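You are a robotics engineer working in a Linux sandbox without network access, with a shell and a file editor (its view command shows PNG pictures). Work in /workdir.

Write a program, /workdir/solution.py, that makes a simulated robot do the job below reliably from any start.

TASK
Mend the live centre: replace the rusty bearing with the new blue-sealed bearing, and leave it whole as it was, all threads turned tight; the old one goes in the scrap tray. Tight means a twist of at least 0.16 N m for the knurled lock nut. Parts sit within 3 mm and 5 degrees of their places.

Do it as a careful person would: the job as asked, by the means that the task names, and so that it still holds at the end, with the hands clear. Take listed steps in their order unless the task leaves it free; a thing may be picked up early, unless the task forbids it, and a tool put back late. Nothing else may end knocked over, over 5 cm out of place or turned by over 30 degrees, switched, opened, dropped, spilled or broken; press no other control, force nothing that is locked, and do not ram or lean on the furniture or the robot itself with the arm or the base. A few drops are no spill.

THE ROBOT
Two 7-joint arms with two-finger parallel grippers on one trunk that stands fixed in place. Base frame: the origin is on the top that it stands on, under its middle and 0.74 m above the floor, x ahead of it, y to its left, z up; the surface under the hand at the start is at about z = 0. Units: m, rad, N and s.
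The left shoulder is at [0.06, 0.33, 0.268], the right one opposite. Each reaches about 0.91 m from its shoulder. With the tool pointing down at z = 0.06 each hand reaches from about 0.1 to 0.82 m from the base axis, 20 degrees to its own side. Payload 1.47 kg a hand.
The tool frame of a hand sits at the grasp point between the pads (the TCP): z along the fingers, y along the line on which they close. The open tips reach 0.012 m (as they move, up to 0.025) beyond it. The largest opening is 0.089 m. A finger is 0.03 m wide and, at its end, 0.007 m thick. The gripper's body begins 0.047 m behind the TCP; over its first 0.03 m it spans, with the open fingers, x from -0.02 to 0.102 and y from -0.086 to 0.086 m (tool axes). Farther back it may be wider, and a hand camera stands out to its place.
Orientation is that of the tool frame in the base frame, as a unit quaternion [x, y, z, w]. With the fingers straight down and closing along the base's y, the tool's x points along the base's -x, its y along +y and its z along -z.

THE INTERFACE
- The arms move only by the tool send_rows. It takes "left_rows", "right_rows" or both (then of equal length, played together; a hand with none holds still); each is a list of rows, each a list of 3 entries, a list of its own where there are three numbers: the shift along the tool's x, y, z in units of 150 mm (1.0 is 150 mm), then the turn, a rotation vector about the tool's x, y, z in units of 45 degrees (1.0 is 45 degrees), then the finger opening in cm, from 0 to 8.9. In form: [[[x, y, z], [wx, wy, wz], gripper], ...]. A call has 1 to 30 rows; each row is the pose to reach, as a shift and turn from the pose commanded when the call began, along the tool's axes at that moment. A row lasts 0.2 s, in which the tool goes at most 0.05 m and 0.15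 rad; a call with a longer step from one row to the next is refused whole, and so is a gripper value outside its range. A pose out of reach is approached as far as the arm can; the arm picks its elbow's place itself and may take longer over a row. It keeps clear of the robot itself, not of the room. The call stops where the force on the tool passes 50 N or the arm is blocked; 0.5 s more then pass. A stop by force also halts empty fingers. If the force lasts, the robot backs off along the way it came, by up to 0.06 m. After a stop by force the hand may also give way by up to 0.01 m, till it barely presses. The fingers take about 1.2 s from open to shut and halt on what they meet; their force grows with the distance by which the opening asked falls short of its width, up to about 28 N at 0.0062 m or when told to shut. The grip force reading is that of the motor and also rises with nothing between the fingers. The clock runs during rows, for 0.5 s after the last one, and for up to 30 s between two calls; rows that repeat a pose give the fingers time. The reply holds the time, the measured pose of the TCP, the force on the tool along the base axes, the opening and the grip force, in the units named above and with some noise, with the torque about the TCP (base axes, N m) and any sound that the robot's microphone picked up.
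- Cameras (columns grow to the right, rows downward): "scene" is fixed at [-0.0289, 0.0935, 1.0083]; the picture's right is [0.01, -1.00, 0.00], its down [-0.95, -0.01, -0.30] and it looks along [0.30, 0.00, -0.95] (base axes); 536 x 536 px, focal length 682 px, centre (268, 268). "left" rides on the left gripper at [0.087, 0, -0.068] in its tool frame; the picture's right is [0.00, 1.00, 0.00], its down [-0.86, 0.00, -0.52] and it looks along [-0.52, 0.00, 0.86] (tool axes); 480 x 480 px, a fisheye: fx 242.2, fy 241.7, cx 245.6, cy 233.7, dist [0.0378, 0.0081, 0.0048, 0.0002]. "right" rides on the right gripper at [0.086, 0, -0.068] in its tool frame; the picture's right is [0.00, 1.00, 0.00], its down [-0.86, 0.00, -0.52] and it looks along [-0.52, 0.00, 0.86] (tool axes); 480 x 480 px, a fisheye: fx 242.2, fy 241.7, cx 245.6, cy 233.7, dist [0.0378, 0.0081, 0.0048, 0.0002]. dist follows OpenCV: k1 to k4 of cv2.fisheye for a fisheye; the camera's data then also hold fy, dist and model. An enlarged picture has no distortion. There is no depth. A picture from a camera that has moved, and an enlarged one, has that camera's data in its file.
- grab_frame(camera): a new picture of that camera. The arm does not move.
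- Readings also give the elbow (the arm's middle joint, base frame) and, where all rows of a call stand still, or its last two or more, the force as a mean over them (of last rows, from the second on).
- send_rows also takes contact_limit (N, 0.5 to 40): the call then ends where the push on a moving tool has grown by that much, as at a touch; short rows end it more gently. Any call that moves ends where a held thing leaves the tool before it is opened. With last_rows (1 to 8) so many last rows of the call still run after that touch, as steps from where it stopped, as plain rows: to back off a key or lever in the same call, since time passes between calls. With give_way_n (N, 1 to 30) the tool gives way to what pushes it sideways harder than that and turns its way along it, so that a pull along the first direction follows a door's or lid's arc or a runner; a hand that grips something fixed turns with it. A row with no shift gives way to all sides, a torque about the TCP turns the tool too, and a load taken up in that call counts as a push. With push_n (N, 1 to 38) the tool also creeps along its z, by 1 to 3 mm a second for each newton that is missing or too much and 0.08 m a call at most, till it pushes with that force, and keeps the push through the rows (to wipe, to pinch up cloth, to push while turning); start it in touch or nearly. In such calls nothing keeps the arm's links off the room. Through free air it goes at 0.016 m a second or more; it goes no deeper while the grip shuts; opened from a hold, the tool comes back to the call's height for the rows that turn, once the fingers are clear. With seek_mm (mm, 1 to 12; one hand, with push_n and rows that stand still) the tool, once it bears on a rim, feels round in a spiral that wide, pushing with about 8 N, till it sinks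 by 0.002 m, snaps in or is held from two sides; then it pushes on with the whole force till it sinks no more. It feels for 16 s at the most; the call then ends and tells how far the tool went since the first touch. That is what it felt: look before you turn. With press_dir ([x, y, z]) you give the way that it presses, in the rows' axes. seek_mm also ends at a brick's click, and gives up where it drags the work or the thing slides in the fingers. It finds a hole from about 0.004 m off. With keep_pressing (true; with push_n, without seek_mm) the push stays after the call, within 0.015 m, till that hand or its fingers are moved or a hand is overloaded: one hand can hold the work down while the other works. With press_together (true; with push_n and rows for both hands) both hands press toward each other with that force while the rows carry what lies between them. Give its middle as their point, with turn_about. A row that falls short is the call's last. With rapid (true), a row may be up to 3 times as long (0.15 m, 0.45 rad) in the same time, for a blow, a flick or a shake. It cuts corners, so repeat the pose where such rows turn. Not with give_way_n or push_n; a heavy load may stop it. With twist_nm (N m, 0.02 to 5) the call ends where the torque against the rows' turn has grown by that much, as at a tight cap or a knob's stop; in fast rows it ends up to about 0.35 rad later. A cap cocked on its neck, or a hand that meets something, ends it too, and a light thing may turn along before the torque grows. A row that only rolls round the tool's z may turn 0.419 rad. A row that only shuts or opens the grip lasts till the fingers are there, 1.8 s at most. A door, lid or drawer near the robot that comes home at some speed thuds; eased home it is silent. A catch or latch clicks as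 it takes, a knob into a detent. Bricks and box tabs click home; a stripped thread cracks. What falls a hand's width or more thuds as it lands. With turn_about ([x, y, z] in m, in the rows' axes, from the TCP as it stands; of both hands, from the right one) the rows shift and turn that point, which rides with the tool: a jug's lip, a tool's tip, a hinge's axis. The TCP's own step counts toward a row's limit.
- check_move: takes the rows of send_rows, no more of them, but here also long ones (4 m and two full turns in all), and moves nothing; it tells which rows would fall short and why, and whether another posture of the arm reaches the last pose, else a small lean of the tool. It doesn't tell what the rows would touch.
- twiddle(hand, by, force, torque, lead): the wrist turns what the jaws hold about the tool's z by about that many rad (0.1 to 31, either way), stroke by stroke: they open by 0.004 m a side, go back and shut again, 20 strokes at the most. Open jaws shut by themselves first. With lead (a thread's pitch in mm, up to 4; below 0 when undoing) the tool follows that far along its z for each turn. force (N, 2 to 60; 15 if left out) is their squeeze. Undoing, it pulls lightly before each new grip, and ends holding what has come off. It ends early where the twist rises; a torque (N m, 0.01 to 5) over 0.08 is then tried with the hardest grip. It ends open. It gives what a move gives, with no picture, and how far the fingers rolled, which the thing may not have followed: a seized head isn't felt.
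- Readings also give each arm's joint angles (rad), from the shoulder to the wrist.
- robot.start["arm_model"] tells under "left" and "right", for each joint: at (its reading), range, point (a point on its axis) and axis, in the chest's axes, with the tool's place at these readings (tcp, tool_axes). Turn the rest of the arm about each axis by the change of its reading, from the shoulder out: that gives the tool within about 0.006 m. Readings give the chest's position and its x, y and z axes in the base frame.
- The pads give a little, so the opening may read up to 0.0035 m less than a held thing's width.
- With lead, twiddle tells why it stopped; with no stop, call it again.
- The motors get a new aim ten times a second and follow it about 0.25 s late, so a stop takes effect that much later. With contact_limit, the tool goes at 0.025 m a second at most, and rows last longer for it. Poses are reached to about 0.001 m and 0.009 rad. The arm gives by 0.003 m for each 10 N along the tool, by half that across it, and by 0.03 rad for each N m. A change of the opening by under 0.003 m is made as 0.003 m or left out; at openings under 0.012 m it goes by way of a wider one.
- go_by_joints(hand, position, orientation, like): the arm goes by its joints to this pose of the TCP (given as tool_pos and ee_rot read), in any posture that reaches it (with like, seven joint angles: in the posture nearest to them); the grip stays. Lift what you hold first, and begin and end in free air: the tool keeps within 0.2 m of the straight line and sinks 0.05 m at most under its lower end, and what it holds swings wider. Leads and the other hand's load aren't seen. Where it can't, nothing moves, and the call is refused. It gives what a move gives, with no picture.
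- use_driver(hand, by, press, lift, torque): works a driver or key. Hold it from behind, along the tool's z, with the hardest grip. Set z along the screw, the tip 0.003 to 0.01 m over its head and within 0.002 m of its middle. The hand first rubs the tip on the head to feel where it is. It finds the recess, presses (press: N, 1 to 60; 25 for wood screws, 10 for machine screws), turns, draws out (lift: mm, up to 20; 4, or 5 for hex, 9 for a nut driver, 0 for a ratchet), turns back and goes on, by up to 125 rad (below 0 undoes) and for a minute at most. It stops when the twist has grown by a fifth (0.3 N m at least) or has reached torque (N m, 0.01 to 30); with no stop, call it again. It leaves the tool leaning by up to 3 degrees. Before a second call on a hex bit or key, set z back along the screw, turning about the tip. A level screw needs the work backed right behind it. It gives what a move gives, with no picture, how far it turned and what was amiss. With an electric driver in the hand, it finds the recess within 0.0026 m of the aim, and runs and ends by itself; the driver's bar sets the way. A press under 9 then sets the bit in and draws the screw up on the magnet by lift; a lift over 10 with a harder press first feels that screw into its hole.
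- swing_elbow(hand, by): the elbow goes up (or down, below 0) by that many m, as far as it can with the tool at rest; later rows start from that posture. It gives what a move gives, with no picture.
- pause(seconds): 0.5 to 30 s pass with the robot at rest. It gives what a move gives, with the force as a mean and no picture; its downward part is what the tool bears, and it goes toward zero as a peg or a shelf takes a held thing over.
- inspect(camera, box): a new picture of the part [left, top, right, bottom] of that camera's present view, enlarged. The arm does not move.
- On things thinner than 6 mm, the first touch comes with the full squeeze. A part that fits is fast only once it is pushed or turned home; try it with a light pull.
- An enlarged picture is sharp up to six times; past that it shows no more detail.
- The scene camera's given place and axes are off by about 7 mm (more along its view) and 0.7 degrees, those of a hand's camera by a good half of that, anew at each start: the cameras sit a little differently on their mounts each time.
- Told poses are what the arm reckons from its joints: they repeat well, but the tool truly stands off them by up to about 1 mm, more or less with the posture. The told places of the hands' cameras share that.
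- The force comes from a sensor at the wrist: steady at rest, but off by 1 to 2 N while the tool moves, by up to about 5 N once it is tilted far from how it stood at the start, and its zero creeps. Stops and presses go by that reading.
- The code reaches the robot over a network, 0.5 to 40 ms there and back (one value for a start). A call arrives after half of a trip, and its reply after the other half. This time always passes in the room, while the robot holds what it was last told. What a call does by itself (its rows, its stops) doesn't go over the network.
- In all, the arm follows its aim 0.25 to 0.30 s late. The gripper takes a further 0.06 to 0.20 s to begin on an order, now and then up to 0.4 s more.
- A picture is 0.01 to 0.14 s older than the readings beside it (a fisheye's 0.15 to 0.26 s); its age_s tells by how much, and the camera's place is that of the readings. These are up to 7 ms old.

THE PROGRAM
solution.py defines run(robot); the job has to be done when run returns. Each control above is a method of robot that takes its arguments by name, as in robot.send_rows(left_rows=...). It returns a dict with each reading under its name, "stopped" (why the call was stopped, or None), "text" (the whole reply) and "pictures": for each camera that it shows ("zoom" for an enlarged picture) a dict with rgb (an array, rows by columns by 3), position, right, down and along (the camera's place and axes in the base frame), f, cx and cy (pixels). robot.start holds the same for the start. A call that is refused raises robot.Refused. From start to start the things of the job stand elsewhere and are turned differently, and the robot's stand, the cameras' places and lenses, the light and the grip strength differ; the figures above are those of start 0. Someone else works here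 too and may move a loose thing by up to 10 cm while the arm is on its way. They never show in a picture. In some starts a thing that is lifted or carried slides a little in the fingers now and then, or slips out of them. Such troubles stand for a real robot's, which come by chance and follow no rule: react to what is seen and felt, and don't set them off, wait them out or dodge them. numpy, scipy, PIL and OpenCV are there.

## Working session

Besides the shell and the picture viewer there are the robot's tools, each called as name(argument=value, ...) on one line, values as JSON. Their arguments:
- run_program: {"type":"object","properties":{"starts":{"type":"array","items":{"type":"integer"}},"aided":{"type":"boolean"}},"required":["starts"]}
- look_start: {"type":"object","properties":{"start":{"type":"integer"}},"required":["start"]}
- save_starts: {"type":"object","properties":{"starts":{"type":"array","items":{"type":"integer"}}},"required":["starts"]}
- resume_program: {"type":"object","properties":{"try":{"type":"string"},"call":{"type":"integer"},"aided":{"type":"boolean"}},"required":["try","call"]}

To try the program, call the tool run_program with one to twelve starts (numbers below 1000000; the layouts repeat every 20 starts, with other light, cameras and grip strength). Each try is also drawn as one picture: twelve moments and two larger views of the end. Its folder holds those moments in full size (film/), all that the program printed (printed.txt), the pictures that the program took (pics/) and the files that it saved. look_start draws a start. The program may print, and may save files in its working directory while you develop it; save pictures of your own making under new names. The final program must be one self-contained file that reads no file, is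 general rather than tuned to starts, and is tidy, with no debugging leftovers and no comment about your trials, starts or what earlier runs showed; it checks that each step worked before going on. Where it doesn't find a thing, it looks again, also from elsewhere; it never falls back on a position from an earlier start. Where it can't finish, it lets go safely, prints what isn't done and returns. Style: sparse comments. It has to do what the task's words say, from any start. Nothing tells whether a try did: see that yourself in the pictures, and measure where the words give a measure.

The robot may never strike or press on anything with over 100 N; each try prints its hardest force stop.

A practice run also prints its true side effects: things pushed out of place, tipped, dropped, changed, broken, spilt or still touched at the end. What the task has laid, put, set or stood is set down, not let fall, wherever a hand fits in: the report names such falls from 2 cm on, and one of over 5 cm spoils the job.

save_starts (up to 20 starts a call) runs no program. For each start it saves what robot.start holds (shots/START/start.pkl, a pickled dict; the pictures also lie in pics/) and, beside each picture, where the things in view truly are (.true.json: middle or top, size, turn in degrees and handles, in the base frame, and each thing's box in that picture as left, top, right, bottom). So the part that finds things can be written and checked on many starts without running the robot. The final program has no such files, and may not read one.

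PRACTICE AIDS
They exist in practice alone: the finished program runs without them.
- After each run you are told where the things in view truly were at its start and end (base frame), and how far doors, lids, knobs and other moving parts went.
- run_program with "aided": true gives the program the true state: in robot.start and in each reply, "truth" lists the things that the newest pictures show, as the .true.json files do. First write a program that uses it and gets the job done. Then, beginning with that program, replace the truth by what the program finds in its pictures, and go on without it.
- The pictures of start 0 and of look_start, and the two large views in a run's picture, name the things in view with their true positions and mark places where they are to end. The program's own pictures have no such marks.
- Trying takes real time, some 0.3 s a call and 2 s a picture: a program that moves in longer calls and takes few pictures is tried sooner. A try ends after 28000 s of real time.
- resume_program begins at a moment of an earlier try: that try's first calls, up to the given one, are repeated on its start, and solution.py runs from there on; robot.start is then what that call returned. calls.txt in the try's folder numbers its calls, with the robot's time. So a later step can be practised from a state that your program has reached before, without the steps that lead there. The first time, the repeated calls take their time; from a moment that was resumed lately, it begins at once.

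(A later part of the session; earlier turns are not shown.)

```bash
cd /workdir; grep -n "" runs/048_start347/log.txt | sed -n '60,150p' | cut -c1-230
```

```text
60:      #56 77.7 send4 p=[0.2104, 0.5104, 0.2141] yaw=-157 tilt=0.1 F=[0.3, -0.2, -0.1] Tz=-0.010 w=0.0239  
61:   felt cone head True 21.1 mm over its seat
62:>> put_by cone head t=78 #56
63:>> pull_off cone head t=78 #56
64:      #57 79.0 send1 p=[0.2105, 0.5105, 0.2142] yaw=-158 tilt=0.1 F=[0.2, -0.2, -0.1] Tz=0.000 w=0.0676  
65:      #58 80.1 go_b p=[0.2106, 0.5107, 0.177] yaw=-157 tilt=0.1 F=[0.0, -0.1, 0.0] Tz=0.000 w=0.0676  
66:   hover left [0.2107 0.5107 0.1771] strain 0.00 q [-0.895 -0.838  0.019  2.859  0.014  1.122  2.648]
67:      #60 82.6 send25 p=[0.2111, 0.5108, 0.1565] yaw=-157 tilt=0.5 F=[0.5, -1.0, 1.2] Tz=0.020 w=0.0676 {'contact_limit': 5} stopped in row 10 (left hand): the force on the tool changed
68:Trying again: the fingers met something on the way to the cone head.
69:>> recover cone head t=83 #60
70:      #61 84.0 send4 p=[0.2108, 0.5106, 0.2137] yaw=-157 tilt=0.3 F=[0.2, 0.0, -0.1] Tz=0.000 w=0.0676  
71:      #62 85.5 send1 p=[0.2109, 0.5105, 0.2137] yaw=-157 tilt=0.2 F=[0.3, -0.1, 0.0] Tz=0.000 w=0.0244  
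72:      #63 86.4 send1 p=[0.2109, 0.5105, 0.2137] yaw=-157 tilt=0.2 F=[0.2, 0.0, -0.1] Tz=0.000 w=0.0244  
73:   hover left [0.2107 0.5107 0.2142] strain 0.00 q [-0.904 -0.869  0.028  2.766  0.019  1.244  2.642]
74:      #65 91.3 send29 p=[0.2108, 0.5102, 0.1548] yaw=-157 tilt=0.3 F=[0.2, -0.2, 0.6] Tz=0.010 w=0.0244 {'contact_limit': 5} stopped in row 22 (left hand): the force on the tool changed
75:      #66 92.7 send4 p=[0.2109, 0.5104, 0.2145] yaw=-157 tilt=0.3 F=[0.3, -0.2, 0.1] Tz=0.000 w=0.0244  
76:   felt cone head True 21.1 mm over its seat
77:>> put_by cone head t=93 #66
78:>> pull_off cone head t=93 #66
79:      #67 94.3 send1 p=[0.211, 0.5105, 0.2144] yaw=-157 tilt=0.3 F=[0.3, -0.3, 0.2] Tz=0.000 w=0.0676  
80:      #68 95.3 go_b p=[0.2113, 0.5105, 0.1775] yaw=-157 tilt=0.2 F=[0.2, 0.3, 0.2] Tz=0.010 w=0.0676  
81:   hover left [0.2107 0.5107 0.1771] strain 0.00 q [-0.897 -0.838  0.024  2.857  0.017  1.122  2.648]
82:      #70 97.9 send25 p=[0.2118, 0.5113, 0.1564] yaw=-157 tilt=0.3 F=[0.4, -1.0, 1.6] Tz=0.010 w=0.0676 {'contact_limit': 5} stopped in row 10 (left hand): the force on the tool changed
83:Trying again: the fingers met something on the way to the cone head.
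84:>> recover cone head t=98 #70
85:      #71 99.2 send4 p=[0.2108, 0.5108, 0.2135] yaw=-157 tilt=0.2 F=[0.1, 0.0, 0.0] Tz=0.000 w=0.0676  
86:      #72 100.6 send1 p=[0.2109, 0.5109, 0.2137] yaw=-157 tilt=0.3 F=[0.0, 0.0, 0.0] Tz=0.000 w=0.0244  
87:      #73 101.5 send1 p=[0.2109, 0.5109, 0.2137] yaw=-157 tilt=0.3 F=[0.1, 0.0, 0.0] Tz=0.000 w=0.0244  
88:   hover left [0.2107 0.5107 0.2142] strain 0.00 q [-0.908 -0.869  0.03   2.766  0.019  1.244  2.641]
89:      #75 106.5 send29 p=[0.211, 0.5113, 0.1549] yaw=-157 tilt=0.3 F=[0.0, -0.4, 1.0] Tz=0.010 w=0.0244 {'contact_limit': 5} stopped in row 22 (left hand): the force on the tool changed
90:      #76 107.9 send4 p=[0.2103, 0.5105, 0.2142] yaw=-157 tilt=0.2 F=[0.3, 0.1, -0.3] Tz=0.000 w=0.0244  
91:   felt cone head True 21.2 mm over its seat
92:>> put_by cone head t=108 #76
93:>> pull_off cone head t=108 #76
94:      #77 109.5 send1 p=[0.2104, 0.5106, 0.2141] yaw=-157 tilt=0.2 F=[0.4, -0.1, -0.2] Tz=0.000 w=0.0680  
95:      #78 110.5 go_b p=[0.2105, 0.5106, 0.1768] yaw=-157 tilt=0.2 F=[0.1, 0.2, 0.2] Tz=0.010 w=0.0680  
96:   hover left [0.2107 0.5107 0.1772] strain 0.00 q [-0.895 -0.84   0.021  2.861  0.014  1.122  2.648]
97:      #80 113.0 send25 p=[0.2108, 0.5109, 0.1562] yaw=-157 tilt=0.3 F=[0.4, -0.9, 1.3] Tz=0.020 w=0.0680 {'contact_limit': 5} stopped in row 10 (left hand): the force on the tool changed
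98:Trying again: the fingers met something on the way to the cone head.
99:>> recover cone head t=113 #80
100:      #81 114.4 send4 p=[0.2105, 0.5103, 0.2138] yaw=-157 tilt=0.2 F=[0.3, 0.2, -0.3] Tz=0.000 w=0.0680  
101:      #82 116.0 send1 p=[0.2106, 0.5103, 0.2141] yaw=-157 tilt=0.2 F=[0.2, 0.3, -0.3] Tz=0.000 w=0.0239  
102:      #83 116.8 send1 p=[0.2106, 0.5104, 0.2141] yaw=-157 tilt=0.2 F=[0.1, 0.1, -0.3] Tz=0.000 w=0.0239  
103:   hover left [0.2107 0.5107 0.2142] strain 0.00 q [-0.904 -0.873  0.028  2.768  0.019  1.244  2.642]
104:      #85 121.9 send29 p=[0.2111, 0.511, 0.1547] yaw=-157 tilt=0.3 F=[0.2, -0.1, 0.7] Tz=0.010 w=0.0239 {'contact_limit': 5} stopped in row 22 (left hand): the force on the tool changed
105:      #86 123.3 send4 p=[0.2107, 0.5106, 0.2141] yaw=-157 tilt=0.2 F=[0.5, 0.1, -0.3] Tz=0.000 w=0.0239  
106:   felt cone head True 21.0 mm over its seat
107:>> put_by cone head t=123 #86
108:>> pull_off cone head t=123 #86
109:      #87 124.6 send1 p=[0.2107, 0.5106, 0.2144] yaw=-157 tilt=0.2 F=[0.5, 0.1, -0.2] Tz=0.000 w=0.0672  
110:      #88 125.7 go_b p=[0.2105, 0.5105, 0.1764] yaw=-157 tilt=0.3 F=[0.2, 0.1, -0.2] Tz=0.000 w=0.0672  
111:   hover left [0.2107 0.5107 0.177 ] strain 0.00 q [-0.897 -0.841  0.023  2.862  0.016  1.121  2.648]
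112:      #90 128.2 send25 p=[0.2115, 0.5116, 0.1563] yaw=-157 tilt=0.4 F=[0.3, -0.6, 2.2] Tz=0.030 w=0.0672 {'contact_limit': 5} stopped in row 10 (left hand): the force on the tool changed
113:Trying again: the fingers met something on the way to the cone head.
114:>> recover cone head t=128 #90
115:      #91 129.5 send4 p=[0.2105, 0.5104, 0.214] yaw=-157 tilt=0.3 F=[0.2, 0.0, -0.3] Tz=0.000 w=0.0672  
116:      #92 131.1 send1 p=[0.2107, 0.5105, 0.2141] yaw=-157 tilt=0.2 F=[0.3, 0.2, 0.0] Tz=0.000 w=0.0239  
117:      #93 131.9 send1 p=[0.2107, 0.5105, 0.2141] yaw=-157 tilt=0.2 F=[0.2, 0.2, -0.1] Tz=0.000 w=0.0239  
118:   hover left [0.2107 0.5107 0.2142] strain 0.00 q [-0.908 -0.873  0.03   2.768  0.021  1.244  2.641]
119:      #95 137.0 send29 p=[0.2107, 0.5108, 0.1546] yaw=-157 tilt=0.4 F=[-0.2, -0.2, 0.9] Tz=0.010 w=0.0239 {'contact_limit': 5} stopped in row 22 (left hand): the force on the tool changed
120:      #96 138.4 send4 p=[0.2104, 0.5106, 0.2144] yaw=-157 tilt=0.3 F=[0.4, 0.3, -0.1] Tz=0.000 w=0.0239  
121:   felt cone head True 20.9 mm over its seat
122:>> put_by cone head t=138 #96
123:>> pull_off cone head t=138 #96
124:      #97 139.8 send1 p=[0.2105, 0.5106, 0.2142] yaw=-157 tilt=0.3 F=[0.3, 0.3, -0.1] Tz=0.000 w=0.0676  
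125:      #98 140.8 go_b p=[0.2104, 0.5107, 0.1772] yaw=-157 tilt=0.2 F=[0.3, 0.2, -0.1] Tz=0.000 w=0.0676  
126:   hover left [0.2107 0.5107 0.1769] strain 0.00 q [-0.895 -0.841  0.021  2.861  0.014  1.121  2.649]
127:      #100 143.3 send25 p=[0.2113, 0.5111, 0.1563] yaw=-157 tilt=0.5 F=[0.5, -0.6, 1.6] Tz=0.020 w=0.0676 {'contact_limit': 5} stopped in row 10 (left hand): the force on the tool changed
128:Trying again: the fingers met something on the way to the cone head.
129:>> recover cone head t=143 #100
130:      #101 144.7 send4 p=[0.2107, 0.5103, 0.214] yaw=-157 tilt=0.3 F=[0.4, 0.3, 0.0] Tz=0.000 w=0.0676  
131:      #102 146.2 send1 p=[0.2108, 0.5103, 0.2139] yaw=-157 tilt=0.2 F=[0.4, 0.3, 0.0] Tz=0.000 w=0.0244  
132:      #103 147.1 send1 p=[0.2108, 0.5103, 0.2139] yaw=-157 tilt=0.2 F=[0.4, 0.3, 0.1] Tz=0.000 w=0.0244  
133:   hover left [0.2107 0.5107 0.2142] strain 0.00 q [-0.904 -0.873  0.028  2.768  0.019  1.243  2.644]
134:      #105 152.1 send29 p=[0.211, 0.5109, 0.1546] yaw=-157 tilt=0.4 F=[0.3, -0.2, 1.0] Tz=0.010 w=0.0244 {'contact_limit': 5} stopped in row 22 (left hand): the force on the tool changed
135:      #106 153.4 send4 p=[0.2108, 0.5105, 0.2143] yaw=-157 tilt=0.3 F=[0.4, 0.3, 0.0] Tz=0.000 w=0.0244  
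136:   felt cone head True 20.9 mm over its seat
137:>> put_by cone head t=153 #106
138:>> pull_off cone head t=153 #106
139:      #107 155.0 send1 p=[0.2108, 0.5106, 0.2142] yaw=-157 tilt=0.2 F=[0.4, 0.3, 0.0] Tz=0.000 w=0.0680  
140:      #108 156.0 go_b p=[0.2105, 0.5102, 0.1772] yaw=-157 tilt=0.2 F=[0.3, 0.3, -0.1] Tz=0.010 w=0.0680  
141:   hover left [0.2107 0.5107 0.1769] strain 0.00 q [-0.897 -0.843  0.024  2.862  0.017  1.121  2.649]
142:      #110 158.5 send25 p=[0.2112, 0.5104, 0.1562] yaw=-157 tilt=0.4 F=[0.5, -0.7, 1.6] Tz=0.010 w=0.0680 {'contact_limit': 5} stopped in row 10 (left hand): the force on the tool changed
143:Trying again: the fingers met something on the way to the cone head.
144:>> recover cone head t=158 #110
145:      #111 159.9 send4 p=[0.2106, 0.5106, 0.2142] yaw=-157 tilt=0.3 F=[0.6, 0.5, 0.0] Tz=0.010 w=0.0680  
146:      #112 161.5 send1 p=[0.2107, 0.5107, 0.2141] yaw=-157 tilt=0.3 F=[0.7, 0.4, -0.2] Tz=0.000 w=0.0237  
147:      #113 162.3 send1 p=[0.2108, 0.5107, 0.2141] yaw=-158 tilt=0.3 F=[0.5, 0.3, -0.1] Tz=0.000 w=0.0237  
148:   hover left [0.2107 0.5107 0.2142] strain 0.00 q [-0.904 -0.874  0.028  2.77   0.019  1.243  2.634]
149:      #115 167.2 send29 p=[0.211, 0.5108, 0.1545] yaw=-158 tilt=0.2 F=[0.2, 0.2, 1.3] Tz=0.010 w=0.0237 {'contact_limit': 5} stopped in row 22 (left hand): the force on the tool changed
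150:      #116 168.6 send4 p=[0.2105, 0.5105, 0.2143] yaw=-158 tilt=0.3 F=[0.4, 0.6, 0.2] Tz=0.000 w=0.0237  
```

```bash
cd /workdir; grep -nE ">>|Trying|The |felt|examine|confirm" runs/048_start342/log.txt | cut -c1-200 | sed -n 1,200p
```

```text
26:>> put_by cone head t=31 #32
27:>> pull_off cone head t=31 #32
34:>> park cone head t=47 #38
35:The test lets the cone head fall at 2 of 9 [0.224 0.606 0.162]
39:Trying again: the cone head has slipped out.
40:>> recover cone head t=52 #40
48:   felt cone head False -5.8 mm over its seat
49:>> hunt cone head t=66 #47
63:   examine cone head True [0.2179 0.6345 0.027 ] est [0.2174 0.5938 0.0491] true [0.218, 0.635, 0.027] tilt 120 z [-0.019, 0.074] @119 err [-0.6 -2.6 -0. ] [ 0.      0.8682 -0.4962]
64:The hunt ends: cone head at [0.217 0.632 0.027] tilt 120 true ([0.218, 0.635, 0.027], 120)
65:>> put_by cone head t=119 #77
66:>> pick_up cone head t=119 #77
74:>> park cone head t=141 #84
88:>> put_by lock nut t=164 #96
89:>> unscrew  t=164 #96
145:>> park lock nut t=281 #149
153:>> put_by red bearing t=295 #156
154:>> pull_off red bearing t=295 #156
161:>> park red bearing t=306 #162
169:>> put_by spacer t=321 #169
170:>> pull_off spacer t=321 #169
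178:>> park spacer t=333 #176
186:>> scrap rusty bearing t=347 #183
187:>> pull_off rusty bearing t=347 #183
198:Trying again: the rusty bearing has slipped out.
199:>> recover rusty bearing t=368 #192
207:   felt rusty bearing False -5.5 mm over its seat
208:>> hunt rusty bearing t=382 #199
227:   examine rusty bearing True [0.2823 0.3304 0.006 ] est [0.2816 0.3295 0.    ] true [0.282, 0.33, 0.006] tilt 0 z [0.0, 0.012] @414 err [-0.4 -0.5  0. ] [0. 0. 1.]
228:The hunt ends: rusty bearing at [0.282 0.329 0.006] tilt 0 true ([0.282, 0.33, 0.006], 0)
229:>> scrap rusty bearing t=414 #233
230:>> pick_up rusty bearing t=414 #233
237:   confirm rusty bearing True est [0.2833 0.3296 0.    ] true [0.282, 0.33, 0.006] tilt 0 z [0.0, 0.012] @423 err [ 1.3 -0.4  0. ]
243:Trying again: the fingers have not closed on the rusty bearing as they should.
244:>> recover rusty bearing t=435 #243
254:   felt rusty bearing False -5.7 mm over its seat
255:>> hunt rusty bearing t=452 #252
273:   examine rusty bearing True [0.2913 0.3156 0.006 ] est [0.2888 0.3154 0.    ] true [0.289, 0.315, 0.006] tilt 0 z [0.0, 0.012] @482 err [-0.2  0.4  0. ] [0. 0. 1.]
274:The hunt ends: rusty bearing at [0.289 0.315 0.006] tilt 0 true ([0.289, 0.315, 0.006], 0)
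275:>> scrap rusty bearing t=482 #285
276:>> pick_up rusty bearing t=482 #285
284:   confirm rusty bearing True est [0.2904 0.315  0.    ] true [0.289, 0.315, 0.006] tilt 0 z [0.0, 0.012] @492 err [1.4 0.  0. ]
290:Trying again: the fingers have not closed on the rusty bearing as they should.
291:>> recover rusty bearing t=505 #296
301:   felt rusty bearing False -5.6 mm over its seat
302:>> hunt rusty bearing t=522 #305
321:   examine rusty bearing True [0.2944 0.299  0.006 ] est [0.295  0.3011 0.    ] true [0.295, 0.3, 0.006] tilt 0 z [0.0, 0.012] @556 err [-0.   1.1  0. ] [0. 0. 1.]
322:The hunt ends: rusty bearing at [0.295 0.301 0.006] tilt 0 true ([0.295, 0.3, 0.006], 0)
323:>> scrap rusty bearing t=556 #341
324:>> pick_up rusty bearing t=556 #341
325:>> rake rusty bearing t=556 #341
334:>> hunt rusty bearing t=579 #349
353:   examine rusty bearing True [0.281  0.3371 0.006 ] est [0.2808 0.3372 0.    ] true [0.28, 0.338, 0.006] tilt 0 z [0.0, 0.012] @615 err [ 0.8 -0.8  0. ] [0. 0. 1.]
354:The hunt ends: rusty bearing at [0.281 0.337 0.006] tilt 0 true ([0.28, 0.338, 0.006], 0)
361:   confirm rusty bearing True est [0.2812 0.3379 0.    ] true [0.28, 0.338, 0.006] tilt 0 z [0.0, 0.012] @624 err [ 1.2 -0.1  0. ]
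367:Trying again: the fingers have not closed on the rusty bearing as they should.
368:>> recover rusty bearing t=638 #395
378:   felt rusty bearing False -6.4 mm over its seat
379:>> hunt rusty bearing t=655 #404
400:   examine rusty bearing True [0.2892 0.3239 0.006 ] est [0.289  0.3251 0.    ] true [0.288, 0.325, 0.006] tilt 0 z [0.0, 0.012] @692 err [1.  0.1 0. ] [0. 0. 1.]
401:The hunt ends: rusty bearing at [0.289 0.325 0.006] tilt 0 true ([0.288, 0.325, 0.006], 0)
402:>> scrap rusty bearing t=692 #444
403:>> pick_up rusty bearing t=692 #444
410:   confirm rusty bearing True est [0.2893 0.3246 0.    ] true [0.288, 0.325, 0.006] tilt 0 z [0.0, 0.012] @696 err [ 1.3 -0.4  0. ]
425:   confirm scrap tray True est [0.2112 0.2097 0.    ] true [0.21, 0.21, 0.014] tilt 0 z [0.0, 0.028] @712 err [ 1.2 -0.3  0. ]
444:   confirm scrap tray True est [0.211  0.2093 0.    ] true [0.21, 0.21, 0.014] tilt 0 z [0.0, 0.028] @740 err [ 1.  -0.7  0. ]
445:>> fit_on blue bearing t=740 #478
446:>> pick_up blue bearing t=740 #478
455:   confirm blue bearing True est [0.1512 0.6213 0.    ] true [0.15, 0.621, 0.006] tilt 0 z [0.0, 0.012] @748 err [1.2 0.3 0. ]
461:>> centre blue bearing t=758 #490
478:   felt blue bearing True 0.2 mm over its seat
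479:>> fit_on spacer t=789 #506
480:>> pick_up spacer t=789 #506
487:   confirm spacer True est [0.2399 0.7277 0.    ] true [0.239, 0.728, 0.009] tilt 0 z [0.0, 0.018] @793 err [ 0.9 -0.3  0. ]
493:>> centre spacer t=803 #516
510:   felt spacer True 0.2 mm over its seat
511:>> fit_on red bearing t=832 #532
512:>> pick_up red bearing t=832 #532
519:   confirm red bearing True est [0.0614 0.6239 0.    ] true [0.06, 0.624, 0.006] tilt 0 z [0.0, 0.011] @835 err [ 1.4 -0.1 -0.5]
525:>> centre red bearing t=846 #542
529:The test lets the red bearing fall at 7 of 8 [0.212 0.51  0.138]
532:Trying again: the red bearing has slipped out.
533:>> recover red bearing t=855 #547
541:   felt red bearing True 0.2 mm over its seat
542:>> fit_on red bearing t=866 #554
543:>> pull_off red bearing t=866 #554
562:   felt red bearing True 0.1 mm over its seat
563:>> fit_on lock nut t=894 #572
564:>> pick_up lock nut t=894 #572
571:   confirm lock nut True est [0.2732 0.6575 0.    ] true [0.272, 0.658, 0.007] tilt 0 z [0.0, 0.013] @898 err [ 1.2 -0.5 -0.5]
577:>> centre lock nut t=908 #582
581:>> screw_on  t=914 #585
582:The test lets the lock nut fall at 0 of 7 [0.256 0.615 0.14 ]
586:Trying again: the lock nut has slipped out.
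587:>> recover lock nut t=918 #587
595:   felt lock nut False -5.8 mm over its seat
596:>> hunt lock nut t=927 #594
612:   examine lock nut True [0.2656 0.6332 0.0148] est [0.2658 0.6342 0.    ] true [0.265, 0.634, 0.007] tilt 180 z [0.0, 0.013] @966 err [ 0.8  0.2 -0.5] [0. 0. 1.]
613:The hunt ends: lock nut at [0.266 0.634 0.006] tilt 0 true ([0.265, 0.634, 0.007], 180)
614:>> fit_on lock nut t=966 #628
615:>> pick_up lock nut t=966 #628
622:   confirm lock nut True est [0.2663 0.6341 0.    ] true [0.265, 0.634, 0.007] tilt 180 z [0.0, 0.013] @971 err [ 1.3  0.1 -0.5]
628:>> centre lock nut t=981 #638
632:>> screw_on  t=987 #641
640:Trying again: the lock nut has slipped out.
641:>> recover lock nut t=1002 #648
649:   felt lock nut True 0.4 mm over its seat
650:>> fit_on lock nut t=1012 #655
651:>> unscrew  t=1012 #655
662:>> put_by lock nut t=1030 #663
663:>> park lock nut t=1030 #663
671:>> pick_up lock nut t=1043 #670
678:   confirm lock nut True est [0.1624 0.6295 0.    ] true [0.161, 0.63, 0.007] tilt 180 z [0.0, 0.013] @1050 err [ 1.4 -0.5 -0.5]
684:>> centre lock nut t=1061 #680
688:>> screw_on  t=1066 #683
696:Trying again: the lock nut has slipped out.
697:>> recover lock nut t=1082 #690
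705:   felt lock nut True 0.1 mm over its seat
706:>> fit_on lock nut t=1091 #697
707:>> unscrew  t=1091 #697
718:>> put_by lock nut t=1106 #705
719:>> park lock nut t=1106 #705
727:>> pick_up lock nut t=1120 #712
734:   confirm lock nut True est [0.1629 0.6299 0.    ] true [0.161, 0.63, 0.007] tilt 180 z [0.0, 0.013] @1126 err [ 1.9 -0.1 -0.5]
740:>> centre lock nut t=1137 #722
744:>> screw_on  t=1142 #725
752:Trying again: the lock nut has slipped out.
753:>> recover lock nut t=1157 #732
761:   felt lock nut True 0.1 mm over its seat
762:>> fit_on lock nut t=1167 #739
763:>> unscrew  t=1167 #739
774:>> put_by lock nut t=1182 #747
775:>> park lock nut t=1182 #747
783:>> pick_up lock nut t=1196 #754
790:   confirm lock nut True est [0.1624 0.6297 0.    ] true [0.161, 0.63, 0.007] tilt 180 z [0.0, 0.013] @1203 err [ 1.4 -0.3 -0.5]
796:>> centre lock nut t=1214 #764
800:>> screw_on  t=1219 #767
808:Trying again: the lock nut has slipped out.
809:>> recover lock nut t=1234 #774
817:   felt lock nut True 0.2 mm over its seat
818:>> fit_on lock nut t=1244 #781
819:>> unscrew  t=1244 #781
830:>> put_by lock nut t=1259 #789
831:>> park lock nut t=1259 #789
839:>> pick_up lock nut t=1273 #796
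846:   confirm lock nut True est [0.1621 0.6293 0.    ] true [0.161, 0.63, 0.007] tilt 180 z [0.0, 0.013] @1269 err [ 1.1 -0.7 -0.5]
852:>> centre lock nut t=1290 #806
856:>> screw_on  t=1295 #809
864:Trying again: the lock nut has slipped out.
865:>> recover lock nut t=1310 #816
873:   felt lock nut True 0.2 mm over its seat
874:>> fit_on lock nut t=1320 #823
875:>> unscrew  t=1320 #823
886:>> put_by lock nut t=1335 #831
887:>> park lock nut t=1335 #831
895:>> pick_up lock nut t=1350 #838
902:   confirm lock nut True est [0.1626 0.6298 0.    ] true [0.161, 0.63, 0.007] tilt 180 z [0.0, 0.013] @1357 err [ 1.6 -0.2 -0.5]
908:>> centre lock nut t=1367 #848
912:>> screw_on  t=1373 #851
920:Trying again: the lock nut has slipped out.
921:>> recover lock nut t=1388 #858
929:   felt lock nut True 0.3 mm over its seat
930:>> fit_on lock nut t=1398 #865
931:>> unscrew  t=1398 #865
942:>> put_by lock nut t=1414 #873
943:>> park lock nut t=1414 #873
951:>> pick_up lock nut t=1427 #880
958:   confirm lock nut True est [0.1631 0.6304 0.    ] true [0.162, 0.63, 0.007] tilt 180 z [0.0, 0.013] @1424 err [ 1.1  0.4 -0.5]
964:>> centre lock nut t=1444 #890
968:>> screw_on  t=1450 #893
976:Trying again: the lock nut has slipped out.
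977:>> recover lock nut t=1465 #900
985:   felt lock nut True 0.1 mm over its seat
986:>> fit_on lock nut t=1475 #907
987:>> unscrew  t=1475 #907
998:>> put_by lock nut t=1490 #915
999:>> park lock nut t=1490 #915
1007:>> pick_up lock nut t=1503 #922
1014:   confirm lock nut True est [0.1626 0.6294 0.    ] true [0.161, 0.63, 0.007] tilt 180 z [0.0, 0.013] @1500 err [ 1.6 -0.6 -0.5]
1020:>> centre lock nut t=1520 #932
1024:>> screw_on  t=1526 #935
1032:Trying again: the lock nut has slipped out.
1033:>> recover lock nut t=1541 #942
1041:   felt lock nut True 0.1 mm over its seat
1042:>> fit_on lock nut t=1550 #949
1043:>> unscrew  t=1550 #949
1054:>> put_by lock nut t=1566 #957
1055:>> park lock nut t=1566 #957
1056:The test lets the lock nut fall at 3 of 6 [0.17 0.61 0.14]
1060:Trying again: the lock nut has slipped out.
1061:>> recover lock nut t=1570 #959
1069:   felt lock nut False -5.6 mm over its seat
1070:>> hunt lock nut t=1580 #966
1091:   examine lock nut False [0.2257 0.2796 0.0162]  
1104:   examine lock nut False [0.2037 0.2796 0.0162]  
1112:   examine lock nut True [0.3477 0.7676 0.0148] est [0.3497 0.7621 0.0148] true [0.346, 0.769, 0.015] tilt 90 z [-0.003, 0.033] @1659 err [ 1.2 -0.9 -0.2] [-0.3827  0.9239  0.    ]
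1113:The hunt ends: lock nut at [0.347 0.768 0.015] tilt 90 true ([0.346, 0.769, 0.015], 90)
1114:>> fit_on lock nut t=1659 #1052
1115:>> pick_up lock nut t=1659 #1052
1123:>> put_by lock nut t=1675 #1059
```

```bash
cd /workdir; grep -nE ">>|Trying|The |felt|examine|confirm|spot" runs/048_start344/log.txt | cut -c1-220 | sed -n 1,100p
```

```text
1:   spot plate True 
2:   spot scrap tray True est [ 0.2612 -0.135   0.    ] true [0.26, -0.14, 0.014] tilt 0 z [0.0, 0.028] @0 err [1.2 5.  0. ]
3:   spot blue bearing True est [0.1912 0.2112 0.    ] true [0.187, 0.207, 0.006] tilt 0 z [0.0, 0.012] @0 err [4.2 4.2 0. ]
9:   spot plate True 
10:   spot scrap tray True est [ 0.2637 -0.1325  0.    ] true [0.26, -0.14, 0.014] tilt 0 z [0.0, 0.028] @16 err [3.7 7.5 0. ]
11:   spot blue bearing True est [0.19   0.2025 0.    ] true [0.187, 0.207, 0.006] tilt 0 z [0.0, 0.012] @16 err [ 3.  -4.5  0. ]
19:   spot scrap tray True est [ 0.2623 -0.1376  0.    ] true [0.26, -0.14, 0.014] tilt 0 z [0.0, 0.028] @28 err [2.3 2.4 0. ]
20:   spot blue bearing True est [0.1873 0.2074 0.    ] true [0.187, 0.207, 0.006] tilt 0 z [0.0, 0.012] @28 err [0.3 0.4 0. ]
22:>> put_by cone head t=28 #23
23:>> pull_off cone head t=28 #23
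30:>> park cone head t=45 #29
31:The test lets the cone head fall at 6 of 7 [0.112 0.099 0.162]
35:Trying again: the cone head has slipped out.
36:>> recover cone head t=50 #31
44:   felt cone head False -6.0 mm over its seat
45:>> hunt cone head t=64 #38
63:   examine cone head True [ 0.226  -0.0833  0.03  ] est [ 0.2502 -0.1216  0.03  ] true [0.226, -0.083, 0.026] tilt 90 z [-0.009, 0.061] @118 err [-0.6 -1.6  4. ] [-0.5556  0.8315  0.    ]
64:The hunt ends: cone head at [ 0.225 -0.085  0.03 ] tilt 90 true ([0.226, -0.083, 0.026], 90)
65:>> put_by cone head t=118 #69
66:>> pick_up cone head t=118 #69
74:>> park cone head t=145 #76
75:The test lets the cone head fall at 1 of 3 [0.188 0.067 0.171]
79:Trying again: the cone head has slipped out.
80:>> recover cone head t=149 #78
90:   felt cone head False -6.2 mm over its seat
91:>> hunt cone head t=166 #87
113:   examine cone head True [0.0891 0.1597 0.026 ] est [0.0725 0.2005 0.026 ] true [0.088, 0.158, 0.026] tilt 90 z [-0.006, 0.058] @230 err [1.5 1.4 0. ] [ 0.3827 -0.9239  0.    ]
114:The hunt ends: cone head at [0.09  0.159 0.026] tilt 90 true ([0.088, 0.158, 0.026], 90)
115:>> put_by cone head t=230 #120
116:>> pick_up cone head t=230 #120
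125:>> park cone head t=252 #128
139:>> put_by lock nut t=274 #140
140:>> unscrew  t=274 #140
196:>> park lock nut t=390 #193
204:>> put_by red bearing t=404 #200
205:>> pull_off red bearing t=404 #200
212:>> park red bearing t=414 #206
220:>> put_by spacer t=428 #213
221:>> pull_off spacer t=428 #213
229:>> park spacer t=440 #220
237:>> scrap rusty bearing t=455 #227
238:>> pull_off rusty bearing t=455 #227
251:   confirm scrap tray False est [ 0.2623 -0.1376  0.    ] true [0.31, -0.219, 0.014] tilt 0 z [0.0, 0.028] @471 err [-47.7  81.4   0. ]
252:>> hunt scrap tray t=471 #239
269:   examine scrap tray True [ 0.3123 -0.2196  0.014 ] est [ 0.309  -0.2184  0.    ] true [0.31, -0.219, 0.014] tilt 0 z [0.0, 0.028] @501 err [-1.   0.6  0. ] [0. 0. 1.]
270:The hunt ends: scrap tray at [ 0.309 -0.218  0.014] tilt 0 true ([0.31, -0.219, 0.014], 0)
281:   confirm scrap tray True est [ 0.3101 -0.2195  0.    ] true [0.31, -0.219, 0.014] tilt 0 z [0.0, 0.028] @515 err [ 0.1 -0.5  0. ]
282:>> fit_on blue bearing t=515 #283
283:>> pick_up blue bearing t=515 #283
290:   confirm blue bearing True est [0.1864 0.207  0.    ] true [0.187, 0.207, 0.006] tilt 0 z [0.0, 0.012] @520 err [-0.6 -0.   0. ]
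297:>> put_by blue bearing t=533 #294
298:>> park blue bearing t=533 #294
306:>> pick_up blue bearing t=549 #301
313:   confirm blue bearing True est [ 0.2894 -0.058   0.    ] true [0.29, -0.058, 0.006] tilt 0 z [0.0, 0.012] @552 err [-0.6  0.   0. ]
319:>> centre blue bearing t=562 #311
336:   felt blue bearing True -0.0 mm over its seat
337:>> fit_on spacer t=593 #327
338:>> pick_up spacer t=593 #327
345:   confirm spacer True est [0.3563 0.0323 0.    ] true [0.358, 0.033, 0.009] tilt 0 z [0.0, 0.018] @596 err [-1.7 -0.7  0. ]
351:Trying again: the fingers have not closed on the spacer as they should.
352:>> recover spacer t=606 #337
360:   felt spacer False -6.5 mm over its seat
361:>> hunt spacer t=620 #344
379:   examine spacer True [ 0.3043 -0.0317  0.009 ] est [ 0.3048 -0.0327  0.    ] true [0.305, -0.033, 0.009] tilt 0 z [0.0, 0.018] @654 err [-0.2  0.3  0. ] [0. 0. 1.]
380:The hunt ends: spacer at [ 0.305 -0.033  0.009] tilt 0 true ([0.305, -0.033, 0.009], 0)
381:>> fit_on spacer t=654 #382
382:>> pick_up spacer t=654 #382
389:   confirm spacer True est [ 0.3048 -0.0322  0.    ] true [0.305, -0.033, 0.009] tilt 0 z [0.0, 0.018] @658 err [-0.2  0.8  0. ]
395:>> centre spacer t=669 #392
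412:   felt spacer True -0.2 mm over its seat
413:>> fit_on red bearing t=699 #408
414:>> pick_up red bearing t=699 #408
421:   confirm red bearing True est [0.1982 0.0127 0.    ] true [0.199, 0.012, 0.006] tilt 0 z [0.0, 0.011] @706 err [-0.8  0.7 -0.5]
427:>> centre red bearing t=716 #418
443:   felt red bearing True -0.0 mm over its seat
444:>> fit_on lock nut t=741 #433
445:>> pick_up lock nut t=741 #433
452:   confirm lock nut True est [0.2771 0.0317 0.    ] true [0.278, 0.031, 0.007] tilt 0 z [0.0, 0.013] @744 err [-0.9  0.7 -0.5]
458:>> centre lock nut t=754 #443
462:>> screw_on  t=760 #446
521:The lock nut has taken 0.41 N m.
530:   felt lock nut True 0.2 mm over its seat
531:>> fit_on cone head t=873 #512
532:>> pick_up cone head t=873 #512
539:   confirm cone head True est [0.1115 0.0994 0.    ] true [0.112, 0.1, 0.044] tilt 0 z [0.0, 0.089] @877 err [-0.5 -0.6  0.5]
546:>> put_by cone head t=892 #523
547:>> park cone head t=892 #523
555:>> pick_up cone head t=906 #530
562:   confirm cone head True est [ 0.1871 -0.0148  0.    ] true [0.187, -0.015, 0.044] tilt 0 z [0.0, 0.089] @911 err [0.1 0.2 0.5]
568:>> centre cone head t=924 #540
585:   felt cone head True -0.2 mm over its seat
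586:The live centre is mended.
```

```bash
cd /workdir; sed -n '230,243p;630,662p' runs/048_start342/log.txt | cut -c1-260; echo; sed -n '1123,1250p' runs/048_start342/log.txt | grep -E ">>|Trying|The |felt|examine|confirm" | cut -c1-200
```

```text
>> pick_up rusty bearing t=414 #233
      #234 416.6 send1 p=[0.1509, 0.4092, 0.3307] yaw=149 tilt=0.1 F=[0.0, 0.0, 0.0] Tz=0.000 w=0.0601  
      #235 423.0 go_b p=[0.2409, 0.4275, 0.1407] yaw=-68 tilt=48.9 F=[-0.1, 0.1, 0.2] Tz=0.020 w=0.0601  
   hover left [0.2411 0.4274 0.1401] strain 28.50 q [-1.103 -0.342 -0.058  2.77   0.565  1.405 -2.632]
   score rusty bearing ['0.81']
   score rusty bearing ['1.00']
   share 1.00
   confirm rusty bearing True est [0.2833 0.3296 0.    ] true [0.282, 0.33, 0.006] tilt 0 z [0.0, 0.012] @423 err [ 1.3 -0.4  0. ]
      #239 424.7 send1 p=[0.2429, 0.4272, 0.1409] yaw=-68 tilt=48.9 F=[0.0, 0.0, 0.1] Tz=0.010 w=0.0601  
   hover left [0.2427 0.4275 0.1401] strain 33.86 q [-1.098 -0.339 -0.054  2.768  0.571  1.403 -2.628]
      #241 428.3 send15 p=[0.2592, 0.387, 0.0822] yaw=-68 tilt=48.9 F=[0.0, 0.1, 0.1] Tz=0.010 w=0.0601 {'contact_limit': 10} 
      #242 433.4 send23 p=[0.2757, 0.3503, 0.0284] yaw=-68 tilt=48.9 F=[-0.3, 0.3, 0.0] Tz=0.040 w=0.0601 {'contact_limit': 5} 
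      #243 435.0 send2 p=[0.2754, 0.3502, 0.0288] yaw=-68 tilt=48.9 F=[-0.6, 0.9, 2.6] Tz=0.000 w=0.0000  stopped in row 2 (left hand): the held thing left the tool; 
Trying again: the fingers have not closed on the rusty bearing as they should.
      #640 984.4 send2 p=[0.2665, 0.6343, 0.0271] yaw=-157 tilt=0.2 F=[-0.1, -0.2, -0.3] Tz=0.000 w=0.0293  
      #641 986.6 send8 p=[0.2665, 0.6339, 0.1402] yaw=-157 tilt=0.1 F=[0.0, -0.2, -0.9] Tz=0.010 w=0.0293  
>> screw_on  t=987 #641
      #642 988.3 go_b p=[0.2112, 0.5089, 0.1395] yaw=-157 tilt=0.2 F=[-0.2, -0.1, -0.8] Tz=0.000 w=0.0293  
   hover left [0.2113 0.5096 0.1395] strain 0.00 q [-0.888 -0.784  0.017  2.944  0.017  0.979  2.651]
   PEEK  lock nut true-expected (tool axes, mm) [-0.   0.2 -0.5] tilt 180 z [0.113, 0.126] @988
      #645 992.3 send17 p=[0.2112, 0.5097, 0.1144] yaw=-157 tilt=0.2 F=[-0.4, -0.3, -0.9] Tz=0.010 w=0.0293 {'contact_limit': 4} stopped in row 16 (left hand): the force on the tool changed
      #646 998.1 send26 p=[0.2107, 0.5094, 0.1141] yaw=59 tilt=0.1 F=[-2.9, -0.7, -0.7] Tz=0.020 w=0.0293 {'twist_nm': 0.12} 
      #647 1000.7 send8 p=[0.2113, 0.5094, 0.1157] yaw=-158 tilt=0.2 F=[-0.4, -0.2, -0.2] Tz=0.000 w=0.0417  
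      #648 1002.3 send1 p=[0.2112, 0.5093, 0.1155] yaw=-158 tilt=0.3 F=[-0.5, -0.3, -0.4] Tz=0.010 w=0.0000  
Trying again: the lock nut has slipped out.
>> recover lock nut t=1002 #648
      #649 1003.6 send1 p=[0.2112, 0.5093, 0.1155] yaw=-158 tilt=0.3 F=[-0.4, -0.3, -0.4] Tz=0.010 w=0.0452  
      #650 1004.8 send3 p=[0.2112, 0.5088, 0.1513] yaw=-158 tilt=0.2 F=[-0.4, -0.3, -0.6] Tz=0.010 w=0.0452  
      #651 1006.0 send1 p=[0.2111, 0.5087, 0.1511] yaw=-158 tilt=0.2 F=[-0.3, -0.3, -0.5] Tz=0.010 w=0.0242  
      #652 1006.8 send1 p=[0.2111, 0.5087, 0.1511] yaw=-158 tilt=0.2 F=[-0.3, -0.3, -0.6] Tz=0.010 w=0.0242  
   hover left [0.2111 0.5095 0.1505] strain 0.00 q [-0.904 -0.806  0.04   2.92   0.03   1.03   2.639]
      #654 1010.3 send14 p=[0.2112, 0.5096, 0.1154] yaw=-158 tilt=0.2 F=[-0.6, -0.3, 0.2] Tz=0.000 w=0.0242 {'contact_limit': 5} stopped in row 14 (left hand): the force on the tool changed
      #655 1011.5 send3 p=[0.2107, 0.5091, 0.1498] yaw=-158 tilt=0.2 F=[-0.5, -0.3, -0.5] Tz=0.010 w=0.0242  
   felt lock nut True 0.4 mm over its seat
>> fit_on lock nut t=1012 #655
>> unscrew  t=1012 #655
      #656 1012.6 send1 p=[0.2107, 0.5091, 0.1499] yaw=-158 tilt=0.2 F=[-0.5, -0.4, -0.7] Tz=0.010 w=0.0433  
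      #657 1016.1 go_b p=[0.2109, 0.5091, 0.1395] yaw=68 tilt=0.2 F=[-0.3, -0.4, -0.3] Tz=0.020 w=0.0433  
   hover left [0.2111 0.5095 0.1395] strain 0.00 q [-0.864 -0.782 -0.003  2.943 -0.007  0.981  0.318]
      #659 1019.1 send12 p=[0.2113, 0.5095, 0.1044] yaw=68 tilt=0.2 F=[-0.3, -0.4, -0.5] Tz=0.020 w=0.0433 {'contact_limit': 5} 
      #660 1020.7 send2 p=[0.2109, 0.5095, 0.1047] yaw=67 tilt=0.3 F=[-2.8, 0.8, 0.6] Tz=0.010 w=0.0300  
      #661 1026.1 send24 p=[0.2107, 0.5094, 0.1084] yaw=-149 tilt=0.1 F=[-0.2, -0.1, -1.0] Tz=0.000 w=0.0300  
      #662 1027.8 send6 p=[0.2113, 0.5095, 0.1206] yaw=-149 tilt=0.2 F=[-0.4, -0.2, -1.1] Tz=0.010 w=0.0300 {'contact_limit': 6} 
   share 0.79
   mount 0.791351246889637 [ 0.0025  0.0019 -0.0073 -0.0024 -0.0046  0.0049] [0.2111 0.5095 0.    ]
      #663 1029.5 send2 p=[0.2109, 0.5088, 0.1396] yaw=-149 tilt=0.1 F=[-0.4, -0.2, -1.0] Tz=0.010 w=0.0300  
>> put_by lock nut t=1030 #663

>> put_by lock nut t=1675 #1059
>> park lock nut t=1675 #1059
>> pick_up lock nut t=1692 #1066
   confirm lock nut True est [0.2834 0.6824 0.    ] true [0.282, 0.683, 0.007] tilt 0 z [0.0, 0.013] @1696 err [ 1.4 -0.6 -0.5]
>> centre lock nut t=1706 #1076
>> screw_on  t=1712 #1079
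The lock nut has taken 0.45 N m.
   felt lock nut True 0.5 mm over its seat
>> fit_on cone head t=1844 #1150
>> pick_up cone head t=1844 #1150
   confirm cone head True est [0.1266 0.7471 0.    ] true [0.125, 0.747, 0.044] tilt 0 z [0.0, 0.089] @1849 err [1.6 0.1 0.5]
>> centre cone head t=1862 #1160
```

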